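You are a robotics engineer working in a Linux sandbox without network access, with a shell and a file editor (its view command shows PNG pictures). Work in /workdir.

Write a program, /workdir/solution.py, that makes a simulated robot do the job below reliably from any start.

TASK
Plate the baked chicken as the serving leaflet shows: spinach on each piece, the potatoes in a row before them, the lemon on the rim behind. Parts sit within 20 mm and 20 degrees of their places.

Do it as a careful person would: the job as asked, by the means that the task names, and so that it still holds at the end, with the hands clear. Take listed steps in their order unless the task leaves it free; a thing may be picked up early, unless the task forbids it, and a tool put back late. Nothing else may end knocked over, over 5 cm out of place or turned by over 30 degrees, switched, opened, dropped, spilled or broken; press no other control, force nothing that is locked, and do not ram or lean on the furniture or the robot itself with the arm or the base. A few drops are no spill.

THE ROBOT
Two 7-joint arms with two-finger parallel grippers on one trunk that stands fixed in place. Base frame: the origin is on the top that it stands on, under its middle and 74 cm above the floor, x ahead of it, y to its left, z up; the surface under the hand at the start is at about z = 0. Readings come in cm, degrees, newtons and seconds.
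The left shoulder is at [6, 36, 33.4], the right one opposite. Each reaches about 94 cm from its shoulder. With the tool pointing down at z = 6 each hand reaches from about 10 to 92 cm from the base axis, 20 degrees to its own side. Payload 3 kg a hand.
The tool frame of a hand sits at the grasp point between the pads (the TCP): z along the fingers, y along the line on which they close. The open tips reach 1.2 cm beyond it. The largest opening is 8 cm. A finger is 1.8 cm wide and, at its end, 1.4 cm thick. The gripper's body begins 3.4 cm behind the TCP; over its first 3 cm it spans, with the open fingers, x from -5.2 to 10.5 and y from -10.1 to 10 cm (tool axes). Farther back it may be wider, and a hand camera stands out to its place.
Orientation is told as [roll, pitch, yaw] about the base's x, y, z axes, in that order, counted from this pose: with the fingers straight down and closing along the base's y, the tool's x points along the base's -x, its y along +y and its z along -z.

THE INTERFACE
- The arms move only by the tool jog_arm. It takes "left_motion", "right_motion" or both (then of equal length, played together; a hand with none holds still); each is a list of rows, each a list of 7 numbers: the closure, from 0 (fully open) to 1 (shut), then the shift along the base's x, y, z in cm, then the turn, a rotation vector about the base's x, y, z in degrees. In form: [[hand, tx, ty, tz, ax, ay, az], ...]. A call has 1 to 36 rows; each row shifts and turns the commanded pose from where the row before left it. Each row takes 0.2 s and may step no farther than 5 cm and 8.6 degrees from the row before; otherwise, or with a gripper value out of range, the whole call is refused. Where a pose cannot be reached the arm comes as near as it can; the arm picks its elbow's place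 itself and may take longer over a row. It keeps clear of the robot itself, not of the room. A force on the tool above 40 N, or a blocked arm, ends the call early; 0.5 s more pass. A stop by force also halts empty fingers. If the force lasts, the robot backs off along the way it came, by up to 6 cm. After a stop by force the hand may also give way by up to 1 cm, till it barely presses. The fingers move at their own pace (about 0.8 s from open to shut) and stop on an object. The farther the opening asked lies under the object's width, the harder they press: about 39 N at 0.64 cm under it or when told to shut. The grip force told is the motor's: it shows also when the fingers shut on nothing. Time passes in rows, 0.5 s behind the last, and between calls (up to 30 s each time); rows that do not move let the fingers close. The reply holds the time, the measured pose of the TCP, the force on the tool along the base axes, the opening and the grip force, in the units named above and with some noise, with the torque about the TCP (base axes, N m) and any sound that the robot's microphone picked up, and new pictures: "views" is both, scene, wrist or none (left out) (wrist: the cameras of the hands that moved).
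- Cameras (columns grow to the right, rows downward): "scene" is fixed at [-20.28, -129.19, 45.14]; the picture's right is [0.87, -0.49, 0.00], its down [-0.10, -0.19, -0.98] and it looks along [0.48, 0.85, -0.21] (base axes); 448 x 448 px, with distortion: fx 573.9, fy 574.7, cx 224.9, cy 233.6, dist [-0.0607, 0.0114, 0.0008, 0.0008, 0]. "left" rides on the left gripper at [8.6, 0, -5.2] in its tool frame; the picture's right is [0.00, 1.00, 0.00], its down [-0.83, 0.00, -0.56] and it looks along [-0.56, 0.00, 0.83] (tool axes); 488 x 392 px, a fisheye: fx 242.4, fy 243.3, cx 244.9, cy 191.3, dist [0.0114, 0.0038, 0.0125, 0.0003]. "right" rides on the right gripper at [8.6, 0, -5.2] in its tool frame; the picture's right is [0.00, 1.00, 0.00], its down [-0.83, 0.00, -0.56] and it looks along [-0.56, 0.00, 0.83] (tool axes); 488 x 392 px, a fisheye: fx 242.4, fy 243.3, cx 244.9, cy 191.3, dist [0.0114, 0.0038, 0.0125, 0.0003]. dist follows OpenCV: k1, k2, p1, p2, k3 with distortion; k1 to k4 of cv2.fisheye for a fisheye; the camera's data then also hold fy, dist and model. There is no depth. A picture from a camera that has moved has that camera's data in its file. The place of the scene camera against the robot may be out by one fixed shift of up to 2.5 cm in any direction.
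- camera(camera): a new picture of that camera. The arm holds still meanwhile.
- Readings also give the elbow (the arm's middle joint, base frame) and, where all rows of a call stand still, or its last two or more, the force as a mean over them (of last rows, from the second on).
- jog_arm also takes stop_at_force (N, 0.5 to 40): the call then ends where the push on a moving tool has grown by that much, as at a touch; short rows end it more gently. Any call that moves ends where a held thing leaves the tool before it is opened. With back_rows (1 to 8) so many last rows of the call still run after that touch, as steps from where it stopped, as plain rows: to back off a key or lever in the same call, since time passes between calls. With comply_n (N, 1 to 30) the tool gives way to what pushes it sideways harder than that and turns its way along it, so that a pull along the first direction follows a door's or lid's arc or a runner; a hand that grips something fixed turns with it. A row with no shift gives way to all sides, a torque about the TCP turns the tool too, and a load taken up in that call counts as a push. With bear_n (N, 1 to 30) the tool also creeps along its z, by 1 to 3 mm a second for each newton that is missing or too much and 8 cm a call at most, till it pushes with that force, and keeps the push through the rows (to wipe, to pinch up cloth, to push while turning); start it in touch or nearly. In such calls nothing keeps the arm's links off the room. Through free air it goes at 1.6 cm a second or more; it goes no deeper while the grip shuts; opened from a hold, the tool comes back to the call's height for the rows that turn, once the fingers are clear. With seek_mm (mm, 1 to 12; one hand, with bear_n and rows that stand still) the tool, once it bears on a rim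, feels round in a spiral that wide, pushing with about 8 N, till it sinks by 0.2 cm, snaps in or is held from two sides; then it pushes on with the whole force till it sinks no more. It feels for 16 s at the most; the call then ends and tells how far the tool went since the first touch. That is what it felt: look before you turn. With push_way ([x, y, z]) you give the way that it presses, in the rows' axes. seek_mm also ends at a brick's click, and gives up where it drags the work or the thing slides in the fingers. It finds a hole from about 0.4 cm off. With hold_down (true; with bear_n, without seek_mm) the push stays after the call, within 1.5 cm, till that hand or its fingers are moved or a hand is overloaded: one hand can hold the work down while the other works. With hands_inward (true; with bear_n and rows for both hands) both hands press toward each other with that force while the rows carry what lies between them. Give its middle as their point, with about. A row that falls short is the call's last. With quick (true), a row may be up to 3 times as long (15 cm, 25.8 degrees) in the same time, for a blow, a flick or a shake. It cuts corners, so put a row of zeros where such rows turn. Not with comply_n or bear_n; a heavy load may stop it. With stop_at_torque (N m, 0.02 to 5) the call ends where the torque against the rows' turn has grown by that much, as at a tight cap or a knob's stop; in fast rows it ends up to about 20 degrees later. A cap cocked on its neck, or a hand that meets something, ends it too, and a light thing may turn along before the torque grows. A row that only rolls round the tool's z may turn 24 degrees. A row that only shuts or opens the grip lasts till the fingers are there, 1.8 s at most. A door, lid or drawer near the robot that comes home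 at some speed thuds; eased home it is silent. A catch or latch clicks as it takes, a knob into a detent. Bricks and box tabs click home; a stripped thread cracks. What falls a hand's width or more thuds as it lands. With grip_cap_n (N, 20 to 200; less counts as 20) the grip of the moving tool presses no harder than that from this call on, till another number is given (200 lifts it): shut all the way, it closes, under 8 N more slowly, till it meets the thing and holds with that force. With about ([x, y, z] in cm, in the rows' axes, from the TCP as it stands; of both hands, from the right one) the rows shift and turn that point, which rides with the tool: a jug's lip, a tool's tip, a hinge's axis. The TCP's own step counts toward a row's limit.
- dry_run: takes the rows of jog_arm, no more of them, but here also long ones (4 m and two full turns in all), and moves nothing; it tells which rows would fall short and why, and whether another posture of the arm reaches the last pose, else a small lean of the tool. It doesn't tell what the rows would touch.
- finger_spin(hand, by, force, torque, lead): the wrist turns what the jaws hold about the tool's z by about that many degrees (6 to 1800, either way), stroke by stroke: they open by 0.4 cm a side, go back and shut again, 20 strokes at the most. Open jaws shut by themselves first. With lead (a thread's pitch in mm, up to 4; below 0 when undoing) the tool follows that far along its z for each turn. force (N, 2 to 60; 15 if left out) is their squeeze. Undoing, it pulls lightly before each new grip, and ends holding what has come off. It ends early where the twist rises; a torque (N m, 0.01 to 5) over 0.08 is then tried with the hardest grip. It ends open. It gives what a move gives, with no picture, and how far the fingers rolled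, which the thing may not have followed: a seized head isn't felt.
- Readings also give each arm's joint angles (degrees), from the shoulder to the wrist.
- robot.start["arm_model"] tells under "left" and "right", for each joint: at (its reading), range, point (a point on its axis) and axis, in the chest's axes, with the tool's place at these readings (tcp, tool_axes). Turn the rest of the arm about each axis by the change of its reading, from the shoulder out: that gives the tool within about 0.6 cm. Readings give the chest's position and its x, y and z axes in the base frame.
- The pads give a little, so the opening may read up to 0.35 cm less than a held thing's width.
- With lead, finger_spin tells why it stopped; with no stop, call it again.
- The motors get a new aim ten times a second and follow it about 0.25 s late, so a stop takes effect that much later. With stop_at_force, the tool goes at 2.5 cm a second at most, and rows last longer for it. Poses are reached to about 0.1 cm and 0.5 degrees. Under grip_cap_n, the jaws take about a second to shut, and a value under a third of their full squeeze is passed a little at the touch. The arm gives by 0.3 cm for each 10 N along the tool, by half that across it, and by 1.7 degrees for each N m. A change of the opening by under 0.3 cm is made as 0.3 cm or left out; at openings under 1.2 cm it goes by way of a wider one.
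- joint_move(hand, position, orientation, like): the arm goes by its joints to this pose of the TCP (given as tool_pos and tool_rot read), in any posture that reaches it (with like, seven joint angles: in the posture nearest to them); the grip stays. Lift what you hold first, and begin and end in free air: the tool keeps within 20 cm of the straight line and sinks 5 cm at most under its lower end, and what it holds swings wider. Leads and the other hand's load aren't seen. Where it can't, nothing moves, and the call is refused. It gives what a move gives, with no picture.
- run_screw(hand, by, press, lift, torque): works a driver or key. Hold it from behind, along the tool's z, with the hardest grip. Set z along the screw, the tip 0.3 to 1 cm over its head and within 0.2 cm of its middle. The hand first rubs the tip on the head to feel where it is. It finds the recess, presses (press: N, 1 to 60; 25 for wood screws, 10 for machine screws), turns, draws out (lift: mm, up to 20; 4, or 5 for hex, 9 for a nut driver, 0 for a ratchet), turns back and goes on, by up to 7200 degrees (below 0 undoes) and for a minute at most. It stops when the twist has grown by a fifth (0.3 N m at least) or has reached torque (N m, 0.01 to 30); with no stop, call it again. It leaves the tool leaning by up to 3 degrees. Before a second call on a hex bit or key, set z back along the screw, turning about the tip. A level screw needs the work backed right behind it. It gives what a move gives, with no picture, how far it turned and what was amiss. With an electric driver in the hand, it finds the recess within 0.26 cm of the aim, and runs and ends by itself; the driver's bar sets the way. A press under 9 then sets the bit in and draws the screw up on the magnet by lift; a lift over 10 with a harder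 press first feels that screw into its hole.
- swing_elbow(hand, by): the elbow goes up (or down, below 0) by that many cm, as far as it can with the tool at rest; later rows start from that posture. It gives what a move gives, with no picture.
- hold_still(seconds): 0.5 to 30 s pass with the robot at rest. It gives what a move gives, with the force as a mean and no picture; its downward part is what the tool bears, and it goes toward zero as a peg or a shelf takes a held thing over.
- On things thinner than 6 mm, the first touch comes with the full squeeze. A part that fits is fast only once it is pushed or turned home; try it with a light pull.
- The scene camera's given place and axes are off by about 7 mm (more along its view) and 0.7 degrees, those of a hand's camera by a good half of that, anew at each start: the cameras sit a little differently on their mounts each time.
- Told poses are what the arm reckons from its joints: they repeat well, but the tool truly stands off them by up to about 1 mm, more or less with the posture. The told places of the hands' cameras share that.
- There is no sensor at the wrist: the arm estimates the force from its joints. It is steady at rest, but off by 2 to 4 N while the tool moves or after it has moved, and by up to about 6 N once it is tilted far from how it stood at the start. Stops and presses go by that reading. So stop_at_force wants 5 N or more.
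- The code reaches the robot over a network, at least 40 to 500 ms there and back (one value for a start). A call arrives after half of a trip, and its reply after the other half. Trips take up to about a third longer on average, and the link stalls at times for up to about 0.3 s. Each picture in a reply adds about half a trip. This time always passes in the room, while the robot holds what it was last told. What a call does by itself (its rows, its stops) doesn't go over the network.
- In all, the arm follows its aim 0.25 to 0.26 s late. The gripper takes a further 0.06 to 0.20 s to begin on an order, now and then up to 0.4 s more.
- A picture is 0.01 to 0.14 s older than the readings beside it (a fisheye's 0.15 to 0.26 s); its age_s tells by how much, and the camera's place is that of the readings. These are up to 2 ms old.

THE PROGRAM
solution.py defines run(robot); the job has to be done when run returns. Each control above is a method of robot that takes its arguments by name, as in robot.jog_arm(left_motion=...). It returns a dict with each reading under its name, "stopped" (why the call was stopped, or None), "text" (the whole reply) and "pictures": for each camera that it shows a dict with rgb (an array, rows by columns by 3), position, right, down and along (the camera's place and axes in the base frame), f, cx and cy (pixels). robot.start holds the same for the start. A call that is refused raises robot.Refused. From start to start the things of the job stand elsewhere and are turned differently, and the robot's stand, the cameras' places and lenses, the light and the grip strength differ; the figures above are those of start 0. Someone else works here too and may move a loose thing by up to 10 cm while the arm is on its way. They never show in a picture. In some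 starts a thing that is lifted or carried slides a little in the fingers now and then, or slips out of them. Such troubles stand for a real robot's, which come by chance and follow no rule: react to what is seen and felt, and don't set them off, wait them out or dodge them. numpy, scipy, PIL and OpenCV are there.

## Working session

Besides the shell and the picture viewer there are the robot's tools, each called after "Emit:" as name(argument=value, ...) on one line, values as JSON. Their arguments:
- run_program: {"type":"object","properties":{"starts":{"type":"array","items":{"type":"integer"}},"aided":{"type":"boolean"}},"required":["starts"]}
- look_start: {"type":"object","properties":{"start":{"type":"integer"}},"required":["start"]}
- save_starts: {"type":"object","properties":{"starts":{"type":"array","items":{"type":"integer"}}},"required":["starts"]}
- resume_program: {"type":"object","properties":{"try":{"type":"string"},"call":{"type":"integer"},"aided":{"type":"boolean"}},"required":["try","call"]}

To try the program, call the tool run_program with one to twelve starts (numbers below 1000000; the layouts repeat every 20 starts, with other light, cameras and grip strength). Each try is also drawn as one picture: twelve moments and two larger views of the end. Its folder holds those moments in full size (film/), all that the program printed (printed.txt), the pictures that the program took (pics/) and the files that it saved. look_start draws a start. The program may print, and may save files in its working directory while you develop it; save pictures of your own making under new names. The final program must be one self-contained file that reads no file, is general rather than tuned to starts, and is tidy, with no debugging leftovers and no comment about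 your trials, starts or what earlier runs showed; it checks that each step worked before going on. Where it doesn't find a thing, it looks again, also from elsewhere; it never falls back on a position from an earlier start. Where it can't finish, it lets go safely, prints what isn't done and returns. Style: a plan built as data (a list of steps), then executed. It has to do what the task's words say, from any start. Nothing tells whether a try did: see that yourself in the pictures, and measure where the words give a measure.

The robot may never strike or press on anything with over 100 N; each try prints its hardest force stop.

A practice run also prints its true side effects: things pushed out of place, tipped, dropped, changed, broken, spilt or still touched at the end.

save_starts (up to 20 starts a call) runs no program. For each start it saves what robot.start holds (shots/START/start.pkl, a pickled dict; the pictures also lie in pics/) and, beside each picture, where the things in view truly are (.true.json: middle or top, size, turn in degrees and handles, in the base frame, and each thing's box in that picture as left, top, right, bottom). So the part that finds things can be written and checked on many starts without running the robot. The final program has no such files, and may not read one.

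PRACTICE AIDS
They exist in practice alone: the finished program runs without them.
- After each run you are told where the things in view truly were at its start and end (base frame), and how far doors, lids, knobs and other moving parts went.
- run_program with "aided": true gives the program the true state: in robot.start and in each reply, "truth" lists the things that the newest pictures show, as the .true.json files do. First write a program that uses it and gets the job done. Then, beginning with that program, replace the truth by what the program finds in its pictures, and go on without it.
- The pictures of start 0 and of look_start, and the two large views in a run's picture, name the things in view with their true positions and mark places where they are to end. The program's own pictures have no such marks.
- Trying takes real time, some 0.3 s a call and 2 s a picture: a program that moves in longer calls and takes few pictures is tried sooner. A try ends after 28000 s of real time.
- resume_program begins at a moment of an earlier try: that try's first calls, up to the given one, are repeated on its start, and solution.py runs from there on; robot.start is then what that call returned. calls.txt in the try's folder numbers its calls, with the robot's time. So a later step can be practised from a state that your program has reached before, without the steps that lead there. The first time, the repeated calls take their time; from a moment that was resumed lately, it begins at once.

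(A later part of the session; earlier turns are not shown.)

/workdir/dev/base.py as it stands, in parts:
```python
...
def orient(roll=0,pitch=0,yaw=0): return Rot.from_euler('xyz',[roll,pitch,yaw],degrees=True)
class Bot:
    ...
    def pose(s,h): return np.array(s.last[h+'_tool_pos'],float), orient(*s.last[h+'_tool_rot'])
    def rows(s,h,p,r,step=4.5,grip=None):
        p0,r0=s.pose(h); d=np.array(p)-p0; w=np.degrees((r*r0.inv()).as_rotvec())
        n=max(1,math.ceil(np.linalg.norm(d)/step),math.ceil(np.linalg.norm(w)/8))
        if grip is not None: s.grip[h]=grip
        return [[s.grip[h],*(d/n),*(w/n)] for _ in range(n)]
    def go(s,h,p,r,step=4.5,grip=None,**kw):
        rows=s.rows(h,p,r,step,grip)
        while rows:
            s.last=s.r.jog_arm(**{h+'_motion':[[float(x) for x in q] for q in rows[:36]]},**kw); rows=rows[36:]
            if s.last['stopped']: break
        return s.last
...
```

```bash
cd /workdir && cat dev/lem.py && cat solution.py | head -80 && ls shots/0 shots/0/pics && cat shots/0/pics/*left*.true.json | head -60
```

```text
H='right'
def ask(b,w,n=6,dz=0.02,**kw):
    b.grip[H]=float(np.clip(1-w/8,0,1))
    b.last=b.r.jog_arm(**{H+'_motion':[[b.grip[H],0,0,dz*(-1)**i,0,0,0] for i in range(n)]},**kw)
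    return '%.2f/%.0f/z%.2f/%.0f'%(b.last[H+'_opening'],b.last[H+'_grip_force'],b.last[H+'_tool_pos'][2],b.last[H+'_contact_force'][2])
def axes(t):
    a=np.radians(t['yaw']); return np.array([np.cos(a),np.sin(a)]),np.array([-np.sin(a),np.cos(a)])
def lemon(b,tag='pre'):
    b.T=b.snap(H,tag)['truth']; L=[t for t in b.T if 'lemon' in t['name']]
    return L[0] if L else None
def near(y,m=180,c=0): return (y-c+m/2)%m-m/2+c
def recentre(b,goal,yaw):
    for k in range(3):
        b.go(H,[*goal,12],orient(),grip=.5); t=lemon(b); c=np.array(t['centre'][:2]); e,u=axes(t)
        d=near(yaw-t['yaw'],360)
        if np.hypot(*(c-goal))<1.5 and abs(d)<25: return t
        d=np.clip(d,-90,90); y=near(t['yaw'],180,-d/2); c=c+.25*u
        b.go(H,[*c,5],orient(0,0,y)); b.go(H,[*c,2.45],orient(0,0,y),step=1); ask(b,1.55)
        b.go(H,[*goal,2.45],orient(0,0,y+d),step=.8); ask(b,3.5); b.go(H,[*goal,6],orient(0,0,y+d))
    b.go(H,[*goal,12],orient()); return lemon(b)
def trial(b,goal,dy,z,off,w0,ws,tilt=0,side=0,bear=0,yaw=None,along=0,hold=3):
    t=recentre(b,goal,(-90 if dy>45 else 0) if yaw is None else yaw); e,u=axes(t); c=np.array(t['centre'][:2])+off*u+along*e
    r=Rot.from_rotvec(-np.radians(tilt)*np.array([*e,0]))*Rot.from_rotvec(np.radians(side)*np.array([*u,0]))*orient(0,0,near(t['yaw']+dy))
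    b.go(H,[*c,5],r,grip=1-w0/8,grip_cap_n=20); b.go(H,[*c,z+1],r); b.go(H,[*c,z],r,step=.25,stop_at_force=7)
    z=b.last[H+'_tool_pos'][2]; kw={}
    if bear: kw=dict(bear_n=bear); ask(b,w0,5,0,**kw)
    out=[(w,ask(b,w,6,0 if bear else .02,**kw)) for w in ws]
    b.snap(H,'held'); b.go(H,[*c,z+2.5],r,step=.5); ok=not b.last['stopped']; b.last=b.r.hold_still(seconds=hold); q=lemon(b,'lift')
    print('T dy',dy,'z %.2f'%z,'off',off,'tilt',tilt,side,'bear',bear,out,'-> %.2f/%.0f'%(b.last[H+'_opening'],b.last[H+'_grip_force']),q and (round(q['centre'][2],1),near(q['yaw']-t['yaw'],360),q['tilt']),'HELD' if q and q['centre'][2]>2.5 else '')
    if b.last[H+'_grip_force']>.5: b.go(H,[*c,z+.2],r,step=.5,stop_at_force=6)
    ask(b,w0); b.go(H,[*c,8],r)
def setup(b):
    b.go('left',[42,32,32],orient()); b.go(H,[42,-30,32],orient()); T=b.snap(H,'a')['truth']
    pl=np.array([t for t in T if 'plate' in t['name']][0]['centre'][:2])
    t=max([t for t in T if 'potato' in t['name']],key=lambda t:t['centre'][0]); c=t['centre'][:2]; r=orient(0,0,near(t['yaw'],90))
    b.go(H,[*c,8],r,grip=.45,grip_cap_n=20); b.go(H,[*c,2.4],r,step=2); ask(b,2.9); b.go(H,[*c,8],r); b.go(H,[*pl,8],r); b.go(H,[*pl,2.7],r,step=2); ask(b,4.4); b.go(H,[*pl,12],r)
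    return np.array([t for t in T if 'tray' in t['name']][0]['centre'][:2])+[3.5,0]
import math, json, pickle
import numpy as np, cv2
from scipy.spatial.transform import Rotation as Rot
R0=np.diag([-1.,1.,-1.])
def orient(roll=0,pitch=0,yaw=0): return Rot.from_euler('xyz',[roll,pitch,yaw],degrees=True)
class Bot:
    def __init__(s,robot):
        s.r=robot; s.last=robot.start; s.grip={'left':0.,'right':0.}; s.shots=[]
    def pose(s,h): return np.array(s.last[h+'_tool_pos'],float), orient(*s.last[h+'_tool_rot'])
    def rows(s,h,p,r,step=4.5,grip=None):
        p0,r0=s.pose(h); d=np.array(p)-p0; w=np.degrees((r*r0.inv()).as_rotvec())
        n=max(1,math.ceil(np.linalg.norm(d)/step),math.ceil(np.linalg.norm(w)/8))
        if grip is not None: s.grip[h]=grip
        return [[s.grip[h],*(d/n),*(w/n)] for _ in range(n)]
    def go(s,h,p,r,step=4.5,grip=None,**kw):
        rows=s.rows(h,p,r,step,grip)
        while rows:
            s.last=s.r.jog_arm(**{h+'_motion':[[float(x) for x in q] for q in rows[:36]]},**kw); rows=rows[36:]
            if s.last['stopped']: break
        return s.last
    def snap(s,h,tag=''):
        r=s.r.camera(camera=h); p=r['pictures'][h]
        s.shots.append(dict(tag=tag,hand=h,pic=p,truth=r.get('truth'),pos=s.last[h+'_tool_pos'],rot=s.last[h+'_tool_rot']))
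        return r
    def save(s): pickle.dump(s.shots,open('shots.pkl','wb'))
def lean(h,xy):
    v=np.array(xy,float)-[6,36 if h=='left' else -36]; d=np.hypot(*v); v/=d
    a=max(31-d,0)/.38-max(d-78,0)/.33
    return Rot.from_rotvec(np.radians(a)*np.array([-v[1],v[0],0]))
def path_rows(b,h,poses):
    p0,r0=b.pose(h); rows=[]
    for p,r in poses:
        w=np.degrees((r*r0.inv()).as_rotvec())
        rows.append([0.,*map(float,np.array(p)-p0),*map(float,w)]); p0,r0=np.array(p,float),r
    return rows
def test(b,h,pts):
    s=1 if h=='left' else -1
    for x,y in pts:
        out=[]
        for yaw in (45*s,0,-45*s,-90*s,-135*s,-180*s):
            r=lean(h,(x,y))*orient(0,0,yaw)
            t=b.r.dry_run(**{h+'_motion':path_rows(b,h,[([40,10*s,14],orient(0,0,yaw/2)),([x,y,9],r),([x,y,2.7],r),([x,y,7],r),([34,0,7],orient(0,0,yaw))])})['text']
            out.append('ok' if 'every' in t else ('arm' if 'other arm' in t else 'body' if 'body' in t else t.split('(')[1][:22])+t.split('short by')[1][:4])
        print(h,x,y,out)
def run(robot):
    b=Bot(robot)
    for h,s in (('left',1),('right',-1)):
        p,r=b.pose(h); b.go(h,[p[0],p[1],38],orient()); b.go(h,[42,s*30,30],orient())
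    test(b,'left',[(32.3,40.7),(31,36),(33,25)])
    for park,yaw in (([42,-64,48],-38),([36,-52,62],-28),([-14,-72,42],-119)):
        b.go('right',[42,-55,42],orient(0,0,-28))
        if park[0]<0: b.go('right',[10,-76,42],orient(0,0,-85))
        b.go('right',park,orient(0,0,yaw)); print('park',b.last['right_tool_pos'],b.last['right_joint angles'])
        test(b,'left',[(23.5,-34.6),(22.7,-28.6),(28.1,-40.5),(27.3,-35.7),(32.3,-40.7)])
shots/0:
pics
start.pkl

shots/0/pics:
000_left.json
000_left.png
000_left.true.json
000_right.json
000_right.png
000_right.true.json
000_scene.json
000_scene.png
000_scene.true.json
{"time_s": 0.0, "things": [{"name": "flowered serving plate", "centre": [36.0, 2.1, 1.1], "size": [26.8, 26.8, 2.3], "yaw": -95.0, "tilt": 0, "foot_top_z": [0.0, 2.3], "box": [-18, -97, 208, 91]}, {"name": "baked chicken piece", "centre": [32.3, 35.7, 1.7], "size": [8.8, 4.6, 2.6], "yaw": -7.0, "tilt": 0, "foot_top_z": [0.4, 3.0], "box": [329, -91, 399, -28]}, {"name": "creamed spinach clump", "centre": [44.6, 33.6, 1.3], "size": [3.6, 3.6, 1.7], "yaw": 95.0, "tilt": 0, "foot_top_z": [0.4, 2.1], "box": [323, -3, 355, 30]}, {"name": "baked chicken piece", "centre": [32.3, 27.3, 1.7], "size": [8.8, 4.6, 2.6], "yaw": 7.0, "tilt": 0, "foot_top_z": [0.4, 3.0], "box": [274, -97, 327, -46]}, {"name": "creamed spinach clump", "centre": [47.8, 24.5, 1.3], "size": [3.6, 3.6, 1.7], "yaw": -159.0, "tilt": 0, "foot_top_z": [0.4, 2.1], "box": [255, 14, 287, 43]}, {"name": "roast potato", "centre": [29.3, -20.7, 1.7], "size": [3.2, 3.2, 2.5], "yaw": -87.0, "tilt": 0, "foot_top_z": [0.4, 2.9]}, {"name": "roast potato", "centre": [32.2, -27.5, 1.7], "size": [3.2, 3.2, 2.5], "yaw": -47.0, "tilt": 0, "foot_top_z": [0.4, 2.9]}, {"name": "roast potato", "centre": [35.4, -19.9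, 1.7], "size": [3.2, 3.2, 2.5], "yaw": -41.0, "tilt": 0, "foot_top_z": [0.4, 2.9], "box": [-12, -18, 17, 17]}, {"name": "lemon wedge", "centre": [40.2, -30.3, 1.3], "size": [6.0, 2.4, 1.9], "yaw": -169.0, "tilt": 0, "foot_top_z": [0.4, 2.3], "box": [-25, 39, -13, 59]}, {"name": "serving leaflet", "centre": [62.9, 3.5, 13.3], "size": [42.0, 19.3, 26.5], "yaw": -91.0, "tilt": 0, "foot_top_z": [0.0, 26.5], "box": [-37, 64, 284, 320]}, {"name": "steel tray", "centre": [36.5, -23.8, 0.6], "size": [17.0, 24.0, 1.1], "yaw": -87.0, "tilt": 0, "foot_top_z": [0.0, 1.1], "box": [-34, -71, 83, 94]}, {"name": "small foil-lined pan", "centre": [37.3, 31.5, 1.8], "size": [22.0, 28.0, 3.5], "yaw": -90.0, "tilt": 0, "foot_top_z": [0.0, 3.5], "box": [237, -98, 469, 90]}]}
```

View /workdir/start0/pics/000_scene.png

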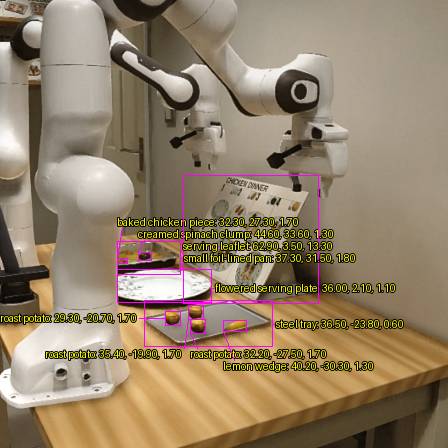

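```bash
cd /workdir && cat > dev/layouts.py <<'E'
import json,glob,numpy as np
for s in range(20):
    T={}
    best=[]
    for c in ('scene','left','right'):
        t=json.load(open(f'shots/{s}/pics/000_{c}.true.json'))['things']
        for x in t:
            if not any(x['name']==y['name'] and x['centre']==y['centre'] for y in best): best.append(x)
    sh={'flowered serving plate':'PL','baked chicken piece':'C','creamed spinach clump':'S','roast potato':'P','lemon wedge':'L','serving leaflet':'LF','steel tray':'TR','small foil-lined pan':'PAN'}
    o=[]
    for k in ['PL','PAN','C','S','TR','P','L','LF']:
        for x in best:
            if sh[x['name']]==k:
                c=x['centre']; d=min(np.hypot(c[0]-6,c[1]-36),np.hypot(c[0]-6,c[1]+36))
                o.append('%s(%.0f,%.0f,%d%s)'%(k,c[0],c[1],x['yaw'],' d%.0f'%d if k in 'CSPL' and k!='PL' and d<25 else ''))
    print(s,' '.join(o))
E
python3 dev/layouts.py; python3 - <<'E'
import pickle
s=pickle.load(open('/workdir/shots/0/start.pkl','rb'))
print(s['arm_model']['left'])
E
```

```text
0 PL(36,2,-95) PAN(37,32,-90) C(32,36,-7) C(32,27,7) S(45,34,95) S(48,24,-159) TR(36,-24,-87) P(29,-21,-87) P(32,-28,-47) P(35,-20,-41) L(40,-30,-169) LF(63,4,-91)
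1 PL(36,-8,-83) PAN(37,22,-90) C(32,26,-7) C(33,15,178) S(47,29,-31) S(46,20,-62) TR(37,-33,-90) P(30,-30,-90) P(33,-36,-50) P(37,-30,-10) L(45,-28,-49) LF(62,-7,-90)
2 PL(30,2,-89) PAN(32,32,-90) C(27,36,-7 d21) C(27,27,7 d23) S(37,39,-50) S(40,24,106) TR(32,-24,-84) P(24,-22,-84 d23) P(26,-30,-144 d21) P(31,-21,169) L(41,-20,112) LF(57,3,-90)
3 PL(28,-7,-85) PAN(32,22,-90) C(27,17,7) S(37,25,-113) S(41,15,-102) TR(31,-36,-72) P(24,-35,-72 d18) P(28,-40,-32 d23) P(29,-33,99 d23) L(38,-30,-54) LF(58,-8,-91)
4 PL(32,-2,-91) PAN(32,26,-90) C(27,30,-7 d22) C(27,22,7) S(42,31,-41) S(42,20,7) P(23,-29,-79 d18) P(28,-35,-28 d22) P(30,-27,12) L(37,-23,9) LF(58,-3,-90)
5 PL(28,-2,-92) PAN(32,26,-90) S(35,34,0) S(41,23,-106) TR(32,-29,-86) P(25,-26,-86 d21) P(28,-33,-46 d22) P(32,-26,-6) L(41,-34,94) LF(58,-2,-90)
6 PL(30,-2,-94) PAN(32,26,-90) C(27,31,-7 d22) C(27,22,7) S(38,28,-139) S(38,20,-41) TR(32,-28,-88) P(26,-23,-177 d24) P(28,-31,-48 d23) P(33,-23,118) L(41,-32,39) LF(58,-3,-90)
7 PL(33,-7,-81) PAN(37,22,-90) C(32,25,-7) C(32,17,7) S(47,27,30) S(45,14,145) TR(36,-35,-90) P(29,-32,-90 d24) P(32,-39,-50) P(36,-32,-10) L(45,-36,-54) LF(63,-5,-89)
8 PL(34,-1,-91) PAN(37,26,-90) C(32,31,-7) C(32,22,7) S(44,30,-90) S(48,20,112) TR(38,-28,-90) P(30,-24,-90) P(31,-31,133) P(36,-26,12) L(41,-30,98) LF(63,-0,-89)
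9 PL(31,-8,-88) PAN(32,22,-90) C(27,26,-7 d24) C(27,17,7) S(36,28,146) S(38,16,97) TR(32,-33,-91) P(25,-29,-91 d20) P(27,-36,-51 d21) P(30,-28,-31) L(40,-28,-80) LF(58,-7,-90)
10 PL(29,4,-88) PAN(32,32,-90) C(27,34,179 d21) C(27,27,7 d23) S(39,32,-102) S(36,26,87) TR(32,-25,-87) P(25,-22,-87 d24) P(26,-27,-170 d22) P(32,-22,-7) L(41,-23,-124) LF(57,3,-90)
11 PL(36,-9,-90) PAN(37,22,-90) C(32,26,-7) C(32,17,7) S(43,27,38) S(41,14,-110) TR(36,-33,-90) P(28,-29,103 d23) P(32,-36,-50) P(36,-28,-104) L(43,-31,164) LF(63,-8,-91)
12 PL(34,6,-90) PAN(37,36,-90) C(32,41,-7) C(32,32,7) S(44,29,27) S(46,49,69) TR(37,-18,-95) P(31,-14,-95) P(33,-21,-55) P(39,-14,167) L(45,-24,127) LF(63,6,-90)
13 PL(35,7,-84) PAN(37,36,-90) C(32,41,-7) C(32,32,7) S(48,40,-126) S(44,30,56) TR(37,-18,-90) P(30,-14,-90) P(33,-22,-50) P(37,-15,-10) L(46,-14,63) LF(63,7,-90)
14 PL(29,-6,-94) PAN(32,22,-90) C(27,26,-7 d24) C(27,17,7) S(41,24,59) S(43,17,-14) TR(32,-33,-90) P(25,-30,-90 d20) P(27,-35,-6 d21) P(32,-30,-10) L(39,-33,-144) LF(57,-7,-90)
15 PL(30,-3,-83) PAN(32,26,-90) C(27,31,-7 d22) C(27,22,7) S(40,33,63) S(38,19,-109) TR(31,-31,-79) P(23,-29,-79 d18) P(28,-37,-76 d22) P(30,-28,1) L(39,-26,97) LF(58,-2,-90)
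16 PL(35,-8,-89) PAN(37,22,-90) C(32,26,-7) C(32,17,7) S(40,27,87) S(45,18,-87) TR(37,-35,-87) P(30,-32,-87 d24) P(33,-39,-47) P(37,-32,-7) L(46,-36,-57) LF(62,-7,-90)
17 PL(28,-1,-98) PAN(32,26,-90) C(27,31,-7 d22) C(27,22,7) S(36,28,156) S(38,22,-20) TR(32,-30,-93) P(26,-27,-93 d22) P(28,-34,-53 d22) P(33,-28,-13) L(39,-28,-147) LF(57,-2,-90)
18 PL(36,3,-86) PAN(37,32,-90) C(32,36,-7) C(32,27,7) S(41,33,1) S(42,24,113) TR(36,-26,-86) P(29,-23,-86) P(32,-30,-46) P(36,-23,-6) L(44,-23,-138) LF(63,3,-90)
19 PL(36,-7,-99) PAN(37,22,-90) C(30,29,174) S(46,27,-81) S(48,14,149) TR(37,-33,-90) P(31,-28,-96) P(33,-36,-50) P(37,-30,-10) L(45,-28,45) LF(62,-7,-90)
{'at': [10.79, 2.38, 4.56, 119.92, -0.22, 57.69, 15.49], 'range': [[-164.0, 164.0], [-99.0, 99.0], [-164.0, 164.0], [6.0, 174.0], [-164.0, 164.0], [-33.0, 179.0], [-209.0, 119.0]], 'point': [[6.0, 36.0, 0.0], [6.0, 36.0, 0.0], [7.29, 35.75, 31.58], [15.24, 33.57, 31.23], [50.78, 23.77, 17.69], [50.78, 23.77, 17.69], [59.26, 21.43, 6.99]], 'axis': [[0.0, 0.0, -1.0], [0.1872, 0.9823, 0.0], [-0.0409, 0.0078, -0.9991], [0.2646, 0.9644, -0.0033], [-0.8147, 0.2253, 0.5344], [0.2666, 0.9638, 0.0], [-0.0002, 0.0001, 1.0]], 'slides': [False, False, False, False, False, False, False], 'tcp': [59.27, 21.43, -3.01], 'tool_axes': [[-1.0, -0.0006, -0.0002], [-0.0006, 1.0, -0.0001], [0.0002, -0.0001, -1.0]]}
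```

```bash
cd /workdir && cat runs/012_start2/printed.txt | cut -c1-260 | head -60; echo; cat runs/013_start2/printed.txt | cut -c1-260 | head -40; ls runs/012_start2 runs/012_start2/film
```

```text
left 32.3 40.7 ['ok', 'ok', 'ok', 'ok', 'ok', 'ok']
Traceback (most recent call last):
  File "solution.py", line 49, in run
    test(b,'left',[(32.3,40.7),(31,36),(33,25)])
    ~~~~^^^^^^^^^^^^^^^^^^^^^^^^^^^^^^^^^^^^^^^^
  File "solution.py", line 41, in test
    r=lean(h,(x,y))*orient(0,0,yaw)
      ~~~~^^^^^^^^^
  File "solution.py", line 27, in lean
    v=np.array(xy)-[6,36 if h=='left' else -36]; d=np.hypot(*v); v/=d
                                                                 ^^^^
numpy._core._exceptions._UFuncOutputCastingError: Cannot cast ufunc 'divide' output from dtype('float64') to dtype('int64') with casting rule 'same_kind'

left 32.3 40.7 ['ok', 'ok', 'ok', 'ok', 'ok', 'ok']
left 31 36 ['ok', 'ok', 'ok', 'ok', 'ok', 'ok']
left 33 25 ['ok', 'ok', 'ok', 'ok', 'ok', 'ok']
park [42.03, -64.0, 48.08] [-32.7, -18.8, -4.4, 116.8, -1.3, 82.0, 1.2]
left 23.5 -34.6 ['arm 8.8', 'arm 6.7', 'arm 4.8', 'arm 6.7', 'arm 4.8', 'arm 4.4']
left 22.7 -28.6 ['arm 4.1', 'body 1.6', 'body 2.7', 'body 1.9', 'ok', 'ok']
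left 28.1 -40.5 ['arm 9.5', 'arm 4.8', 'arm 3.4', 'arm 3.4', 'arm 3.6', 'arm 3.4']
left 27.3 -35.7 ['arm 7.2', 'arm 3.6', 'arm 2.4', 'arm 2.4', 'arm 2.4', 'arm 2.2']
left 32.3 -40.7 ['arm 1.2', 'ok', 'ok', 'ok', 'ok', 'ok']
park [36.04, -52.01, 61.94] [-28.6, -31.9, 0.3, 106.7, 0.2, 105.1, -0.2]
left 23.5 -34.6 ['arm 8.8', 'arm 6.4', 'arm 4.8', 'arm 6.4', 'arm 3.6', 'arm 3.3']
left 22.7 -28.6 ['arm 4.1', 'body 1.6', 'body 2.7', 'body 1.9', 'ok', 'ok']
left 28.1 -40.5 ['arm 8.3', 'arm 2.2', 'arm 1.0', 'arm 1.2', 'ok', 'ok']
left 27.3 -35.7 ['arm 7.0', 'arm 2.4', 'arm 1.0', 'arm 1.2', 'arm 1.0', 'arm 1.1']
left 32.3 -40.7 ['ok', 'ok', 'ok', 'ok', 'ok', 'ok']
park [-13.88, -72.07, 41.99] [-74.9, -34.1, -35.8, 131.9, -19.3, 77.4, 17.7]
left 23.5 -34.6 ['arm 7.2', 'arm 5.1', 'arm 3.6', 'arm 5.4', 'arm 3.6', 'arm 5.0']
left 22.7 -28.6 ['body 2.7', 'arm 1.6', 'body 2.7', 'arm 1.9', 'arm 1.5', 'arm 1.5']
left 28.1 -40.5 ['arm 9.5', 'arm 6.0', 'arm 6.0', 'arm 6.0', 'arm 4.7', 'arm 4.7']
left 27.3 -35.7 ['arm 7.0', 'arm 4.8', 'arm 4.8', 'arm 4.8', 'arm 2.4', 'arm 2.2']
left 32.3 -40.7 ['arm 5.9', 'arm 1.0', 'arm 1.2', 'arm 1.2', 'ok', 'ok']
runs/012_start2:
calls.txt
film
film.png
pics
printed.txt
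solution.py

runs/012_start2/film:
00_0s.png
01_0s.png
02_0s.png
03_6s.png
04_6s.png
05_6s.png
06_6s.png
07_6s.png
08_6s.png
09_6s.png
10_6s.png
11_6s.png
```

```bash
cd /workdir && cat dev/base.py > solution.py && cat >> solution.py <<'E'
def path_rows(b,h,poses):
    p0,r0=b.pose(h); rows=[]
    for p,r in poses:
        w=np.degrees((r*r0.inv()).as_rotvec())
        rows.append([0.,*map(float,np.array(p)-p0),*map(float,w)]); p0,r0=np.array(p,float),r
    return rows
def verdict(t): return 'ok' if 'every' in t else ('arm' if 'other arm' in t else 'body' if 'body' in t else t.split('(')[1][7:16])+t.split('short by')[1][:4]
def run(robot):
    b=Bot(robot); h='right'
    for k,s in (('left',1),('right',-1)):
        p,r=b.pose(k); b.go(k,[p[0],p[1],38],orient()); b.go(k,[42,s*34,30],orient())
    b.go(h,[38,-36,14],orient())
    for d in (17,20,23):
        for off in (0,25,45,-45):
            out=[]
            for a in (0,10,18,26,34):
                r=orient(0,a,off)
                out.append(verdict(robot.dry_run(right_motion=path_rows(b,h,[([6+d,-36,8],r),([6+d,-36,2.6],r),([6+d,-36,8],r),([34,-5,8],r)]))['text']))
            print(d,off,out)
    for d,a,off in ((23,18,0),(20,26,0),(17,34,0),(17,26,0),(17,26,25),(17,26,-25),(20,18,25),(20,18,-25)):
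        b.go(h,[34,-36,9],orient(0,a,off)); b.go(h,[6+d,-36,6],orient(0,a,off))
        print(d,a,off,b.last['right_tool_pos'],b.last['right_tool_rot'],b.last['right_joint angles'],b.last['stopped'])
        b.go(h,[34,-36,9],orient(0,a,off))
        print('  back',b.last['right_tool_pos'],b.last['right_joint angles'])
E
```

```text
(no output)
```

Emit:
run_program(starts=[3])

```text
start 3: the program ran to its end; ended at 45 s after 89 calls; force stops 0; side effects: none; picture: runs/014_start3/film.png
truly, at the start (base frame, cm): flowered serving plate middle [28.0, -6.6, 1.1], turned -85.0 degrees; creamed spinach clump middle [36.8, 25.3, 1.3], turned -113.0 degrees; baked chicken piece middle [27.3, 17.3, 1.7], turned 7.0 degrees; creamed spinach clump middle [41.3, 15.1, 1.3], turned -102.0 degrees; roast potato middle [23.5, -34.6, 1.7], turned -72.0 degrees; roast potato middle [28.1, -40.5, 1.7], turned -32.0 degrees; roast potato middle [28.6, -33.4, 1.7], turned 99.0 degrees; lemon wedge middle [38.2, -29.5, 1.3], turned -54.0 degrees; serving leaflet middle [57.9, -7.6, 13.3], turned -91.0 degrees; steel tray middle [31.3, -35.7, 0.6], turned -72.0 degrees; small foil-lined pan middle [32.3, 21.5, 1.8], turned -90.0 degrees
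truly, at the end (base frame, cm): flowered serving plate middle [28.0, -6.6, 1.1], turned -85.0 degrees; creamed spinach clump middle [36.8, 25.3, 1.3], turned -113.0 degrees; baked chicken piece middle [27.3, 17.3, 1.7], turned 7.0 degrees; creamed spinach clump middle [41.3, 15.1, 1.3], turned -102.0 degrees; roast potato middle [23.5, -34.6, 1.7], turned -72.0 degrees; roast potato middle [28.1, -40.5, 1.7], turned -32.0 degrees; roast potato middle [28.6, -33.4, 1.7], turned 99.0 degrees; lemon wedge middle [38.2, -29.5, 1.3], turned -54.0 degrees; steel tray middle [31.3, -35.7, 0.6], turned -72.0 degrees; small foil-lined pan middle [32.3, 21.5, 1.8], turned -90.0 degrees; serving leaflet middle [57.9, -7.6, 13.3], turned -91.0 degrees
17 0 ['joint 4 a 9.9', 'body 8.0', 'body 5.3', 'ok', 'ok']
17 25 ['joint 4 a 9.9', 'body 8.4', 'body 6.0', 'body 1.4', 'ok']
17 45 ['joint 4 a 9.8', 'body 8.5', 'body 6.8', 'body 4.2', 'ok']
17 -45 ['joint 4 a 9.8', 'joint 4 a 8.2', 'body 6.0', 'body 1.3', 'ok']
20 0 ['joint 4 a 6.6', 'body 3.9', 'ok', 'ok', 'ok']
20 25 ['joint 4 a 6.6', 'body 4.2', 'ok', 'ok', 'ok']
20 45 ['joint 4 a 6.6', 'body 4.8', 'body 2.2', 'ok', 'ok']
20 -45 ['joint 4 a 6.6', 'joint 4 a 4.4', 'body 0.7', 'ok', 'ok']
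23 0 ['joint 4 a 3.2', 'ok', 'ok', 'ok', 'ok']
23 25 ['joint 4 a 3.2', 'ok', 'ok', 'ok', 'ok']
23 45 ['body 3.2', 'ok', 'ok', 'ok', 'ok']
23 -45 ['body 3.1', 'ok', 'ok', 'ok', 'ok']
23 18 0 [28.98, -36.01, 6.04] [0.1, 17.7, 0.0] [1.3, -1.9, -1.4, 173.6, 0.1, 26.0, -0.2] None
  back [34.07, -35.97, 8.99] [1.3, -3.2, -1.3, 165.4, 0.1, 35.6, 0.0]
20 26 0 [25.93, -36.02, 5.96] [0.1, 25.9, -0.2] [1.2, -1.7, -1.3, 173.3, 0.1, 34.2, -0.1] None
  back [34.06, -35.96, 8.99] [1.3, 0.8, -1.2, 159.7, 0.0, 45.6, -0.3]
17 34 0 [22.94, -36.0, 5.9] [0.2, 34.1, 0.0] [1.1, -0.1, -1.2, 172.8, 0.2, 41.4, -0.3] None
  back [34.05, -36.04, 9.02] [1.1, 5.3, -1.2, 154.1, 0.2, 54.8, -0.1]
17 26 0 [22.95, -36.04, 6.0] [0.1, 26.1, 0.3] [109.9, 34.9, -84.6, 173.8, 57.9, 52.4, -38.4] None
  back [34.02, -35.98, 9.11] [94.1, 38.8, -83.0, 156.3, 46.3, 61.9, -34.9]
17 26 25 [22.98, -36.15, 5.99] [-0.1, 26.2, 25.0] [120.0, 48.4, -78.7, 173.8, 65.2, 57.8, -57.9] None
  back [34.03, -35.89, 8.99] [102.6, 53.1, -81.9, 156.8, 52.9, 64.5, -58.9]
17 26 -25 [22.9, -36.07, 6.1] [0.0, 25.8, -25.0] [105.9, 50.6, -83.3, 173.0, 73.7, 71.2, -31.4] None
  back [34.12, -36.06, 9.0] [90.9, 53.0, -84.3, 155.0, 62.6, 77.5, -27.0]
20 18 25 [26.02, -36.03, 5.97] [0.0, 17.8, 25.0] [117.9, 48.7, -79.5, 173.1, 72.6, 53.8, -64.0] None
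  back [33.96, -36.0, 9.01] [106.7, 52.6, -84.4, 161.1, 60.8, 60.1, -63.3]
20 18 -25 [25.93, -36.0, 6.03] [0.1, 17.8, -25.0] [108.9, 51.1, -83.4, 172.5, 79.1, 65.6, -30.4] None
  back [34.13, -36.04, 9.0] [98.6, 53.4, -86.8, 159.9, 68.5, 70.6, -26.9]
```

```bash
cd /workdir && cat > dev/mont.py <<'E'
import sys,pickle,numpy as np,cv2
def montage(ims,cols,path,labels=None):
    h=max(i.shape[0] for i in ims); w=max(i.shape[1] for i in ims)
    rows=(len(ims)+cols-1)//cols; M=np.zeros((rows*h,cols*w,3),np.uint8)
    for k,i in enumerate(ims):
        i=np.ascontiguousarray(i if i.ndim==3 else np.dstack([i]*3)).astype(np.uint8)
        if labels: cv2.putText(i,str(labels[k]),(3,13),0,.45,(255,255,0),1)
        M[k//cols*h:k//cols*h+i.shape[0],k%cols*w:k%cols*w+i.shape[1]]=i
    cv2.imwrite(path,M[...,::-1])
E
python3 - <<'E'
import sys; sys.path.insert(0,'/workdir/dev')
from mont import *
for r in ('003_start0','005_start7','011_start19'):
    S=pickle.load(open(f'/workdir/runs/{r}/shots.pkl','rb'))
    print(r,[(s['tag'],s['hand'],np.round(s['pos']).astype(int).tolist(),np.round(s['rot']).astype(int).tolist()) for s in S][:12])
S=pickle.load(open('/workdir/runs/011_start19/shots.pkl','rb'))
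montage([s['pic']['rgb'][::-1,::-1] for s in S[:6]],3,'/workdir/dev/v.png',[s['tag'] for s in S[:6]])
E
```

```text
003_start0 [('a', 'left', [35, 32, 32], [0, 0, 0]), ('a', 'right', [35, -30, 32], [0, 0, 0]), ('b', 'left', [30, 32, 22], [0, 0, 0]), ('c', 'left', [30, 32, 22], [0, 1, 0]), ('b', 'right', [30, -24, 22], [0, 0, 0]), ('c', 'right', [36, -24, 15], [0, 25, 0]), ('plate', 'right', [36, 2, 22], [0, 25, 0]), ('whole', 'right', [46, 3, 29], [0, -20, 0]), ('above', 'right', [54, -9, 15], [0, -20, 0]), ('mid', 'right', [54, 3, 15], [0, -20, 0]), ('s5', 'right', [54, 16, 15], [0, -20, 0]), ('s2', 'right', [59, 9, 25], [0, -20, 0])]
005_start7 [('a', 'left', [42, 32, 32], [0, 0, 0]), ('hover', 'left', [32, 17, 12], [0, 0, 7]), ('held', 'left', [32, 17, 2], [0, 0, 7]), ('lift', 'left', [32, 17, 7], [0, 0, 7]), ('after', 'left', [32, 17, 12], [0, 0, 7]), ('hover', 'left', [47, 27, 12], [0, 0, 0]), ('held', 'left', [47, 27, 2], [0, 0, 0]), ('lift', 'left', [47, 27, 7], [0, 0, 0]), ('after', 'left', [47, 27, 12], [0, 0, 0]), ('a', 'right', [42, -30, 32], [0, 0, 0]), ('hover', 'right', [36, -32, 12], [0, 0, -10]), ('held', 'right', [36, -32, 2], [0, 0, -10])]
011_start19 [('pan', 'left', [42, 22, 22], [0, 20, 0]), ('pre', 'left', [50, 14, 10], [0, 0, 0]), ('pre', 'left', [48, 16, 10], [0, 0, 0]), ('pre', 'left', [32, 29, 10], [0, 0, 0]), ('pre', 'left', [34, 26, 10], [0, 0, 0]), ('tray', 'right', [42, -33, 20], [0, 20, 0]), ('leaf', 'right', [42, -7, 22], [0, 10, 0]), ('leaf2', 'right', [42, -20, 12], [0, 0, 0]), ('leaf3', 'right', [42, -20, 30], [0, 0, 0])]
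```

View /workdir/dev/v.png

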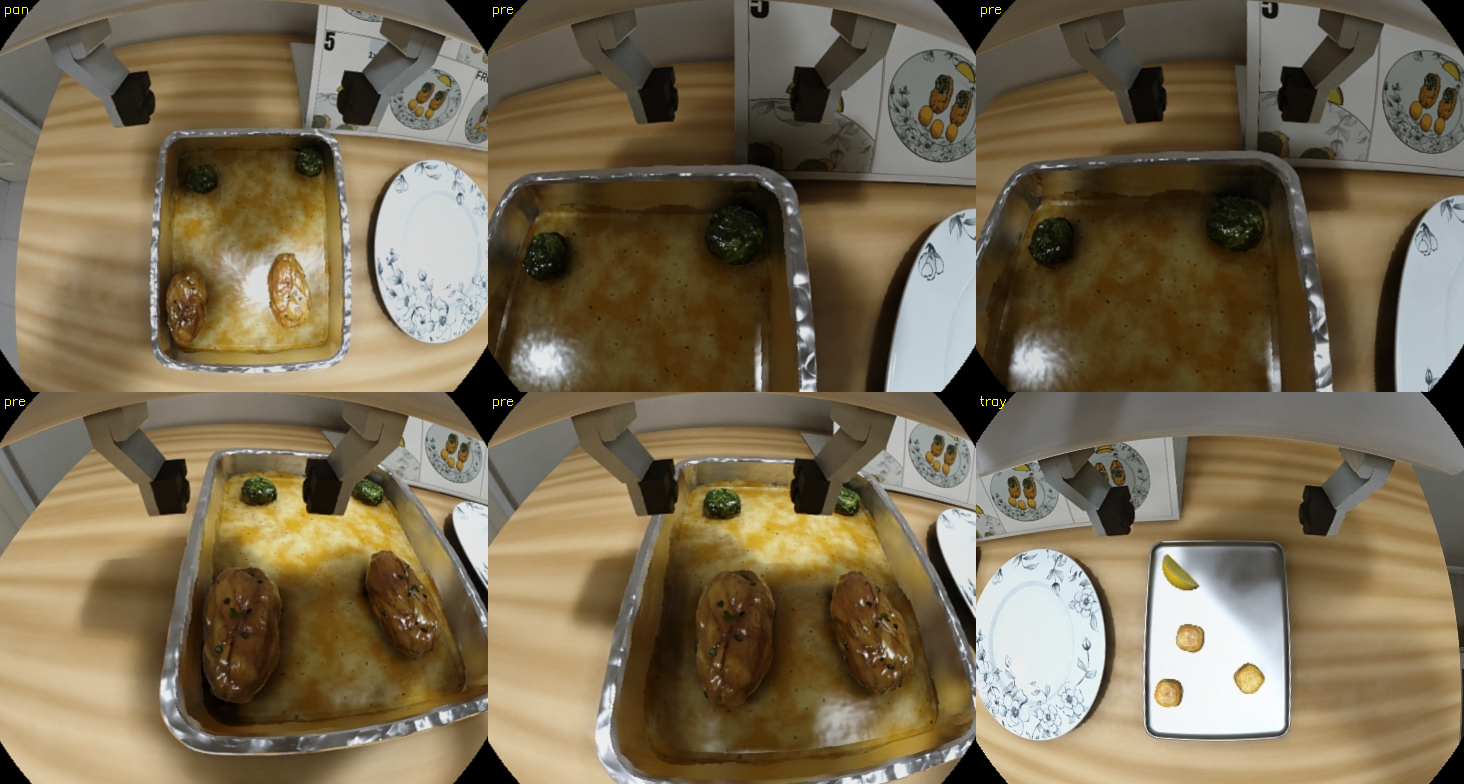

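```bash
cd /workdir && ls runs/011_start19/pics | head -20; df -h /workdir | tail -1; cat runs/011_start19/pics/$(ls runs/011_start19/pics | grep json | sed -n 4p) | head -30; python3 - <<'E'
import sys; sys.path.insert(0,'/workdir/dev')
from mont import *; from cam import *
S=pickle.load(open('/workdir/runs/011_start19/shots.pkl','rb'))
def T(s,n): return [t for t in s['truth'] if n in t['name']][0]
def grid(im,half,s):
    im=im.copy()
    for k in range(0,2*half+1): im[k*s,:6 if k%5 else 14]=(255,0,0); im[:6 if k%5 else 14,k*s]=(255,0,0)
    return im
a=grid(top(S[0]['pic'],T(S[0],'pan')['centre'],15,3.5,22),15,22)
b=grid(top(S[5]['pic'],T(S[5],'tray')['centre'],15,1.1,22),15,22)
print(T(S[6],'leaflet'),T(S[6],'plate'))
c=grid(top(S[6]['pic'],[48,-7],30,0,11),30,11)
d=grid(top(S[8]['pic'],[48,-7],30,0,11),30,11)
montage([a,b,c,d],2,'/workdir/dev/v.png')
E
```

```text
000_left.json
000_left.png
000_right.json
000_right.png
000_scene.json
000_scene.png
004_left.json
004_left.png
007_left.json
007_left.png
014_left.json
014_left.png
075_left.json
075_left.png
083_left.json
083_left.png
111_right.json
111_right.png
113_right.json
113_right.png
/dev/vda        252G  1.6G   80G   2% /
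{"position": [35.65, 21.97, 29.89], "right": [0.0012, 1.0, 0.003], "down": [0.9692, -0.002, 0.246], "along": [0.246, 0.0026, -0.9692], "f": 242.4, "cx": 244.9, "cy": 191.3, "fy": 243.3, "dist": [0.0114, 0.0038, 0.0125, 0.0003], "model": "fisheye", "age_s": 0.16}{'name': 'serving leaflet', 'centre': [62.3, -7.0, 13.3], 'size': [42.0, 19.3, 26.5], 'yaw': -90.0, 'tilt': 0, 'foot_top_z': [0.0, 26.5]} {'name': 'flowered serving plate', 'centre': [35.5, -6.8, 1.1], 'size': [26.8, 26.8, 2.3], 'yaw': -99.0, 'tilt': 0, 'foot_top_z': [0.0, 2.3]}
```

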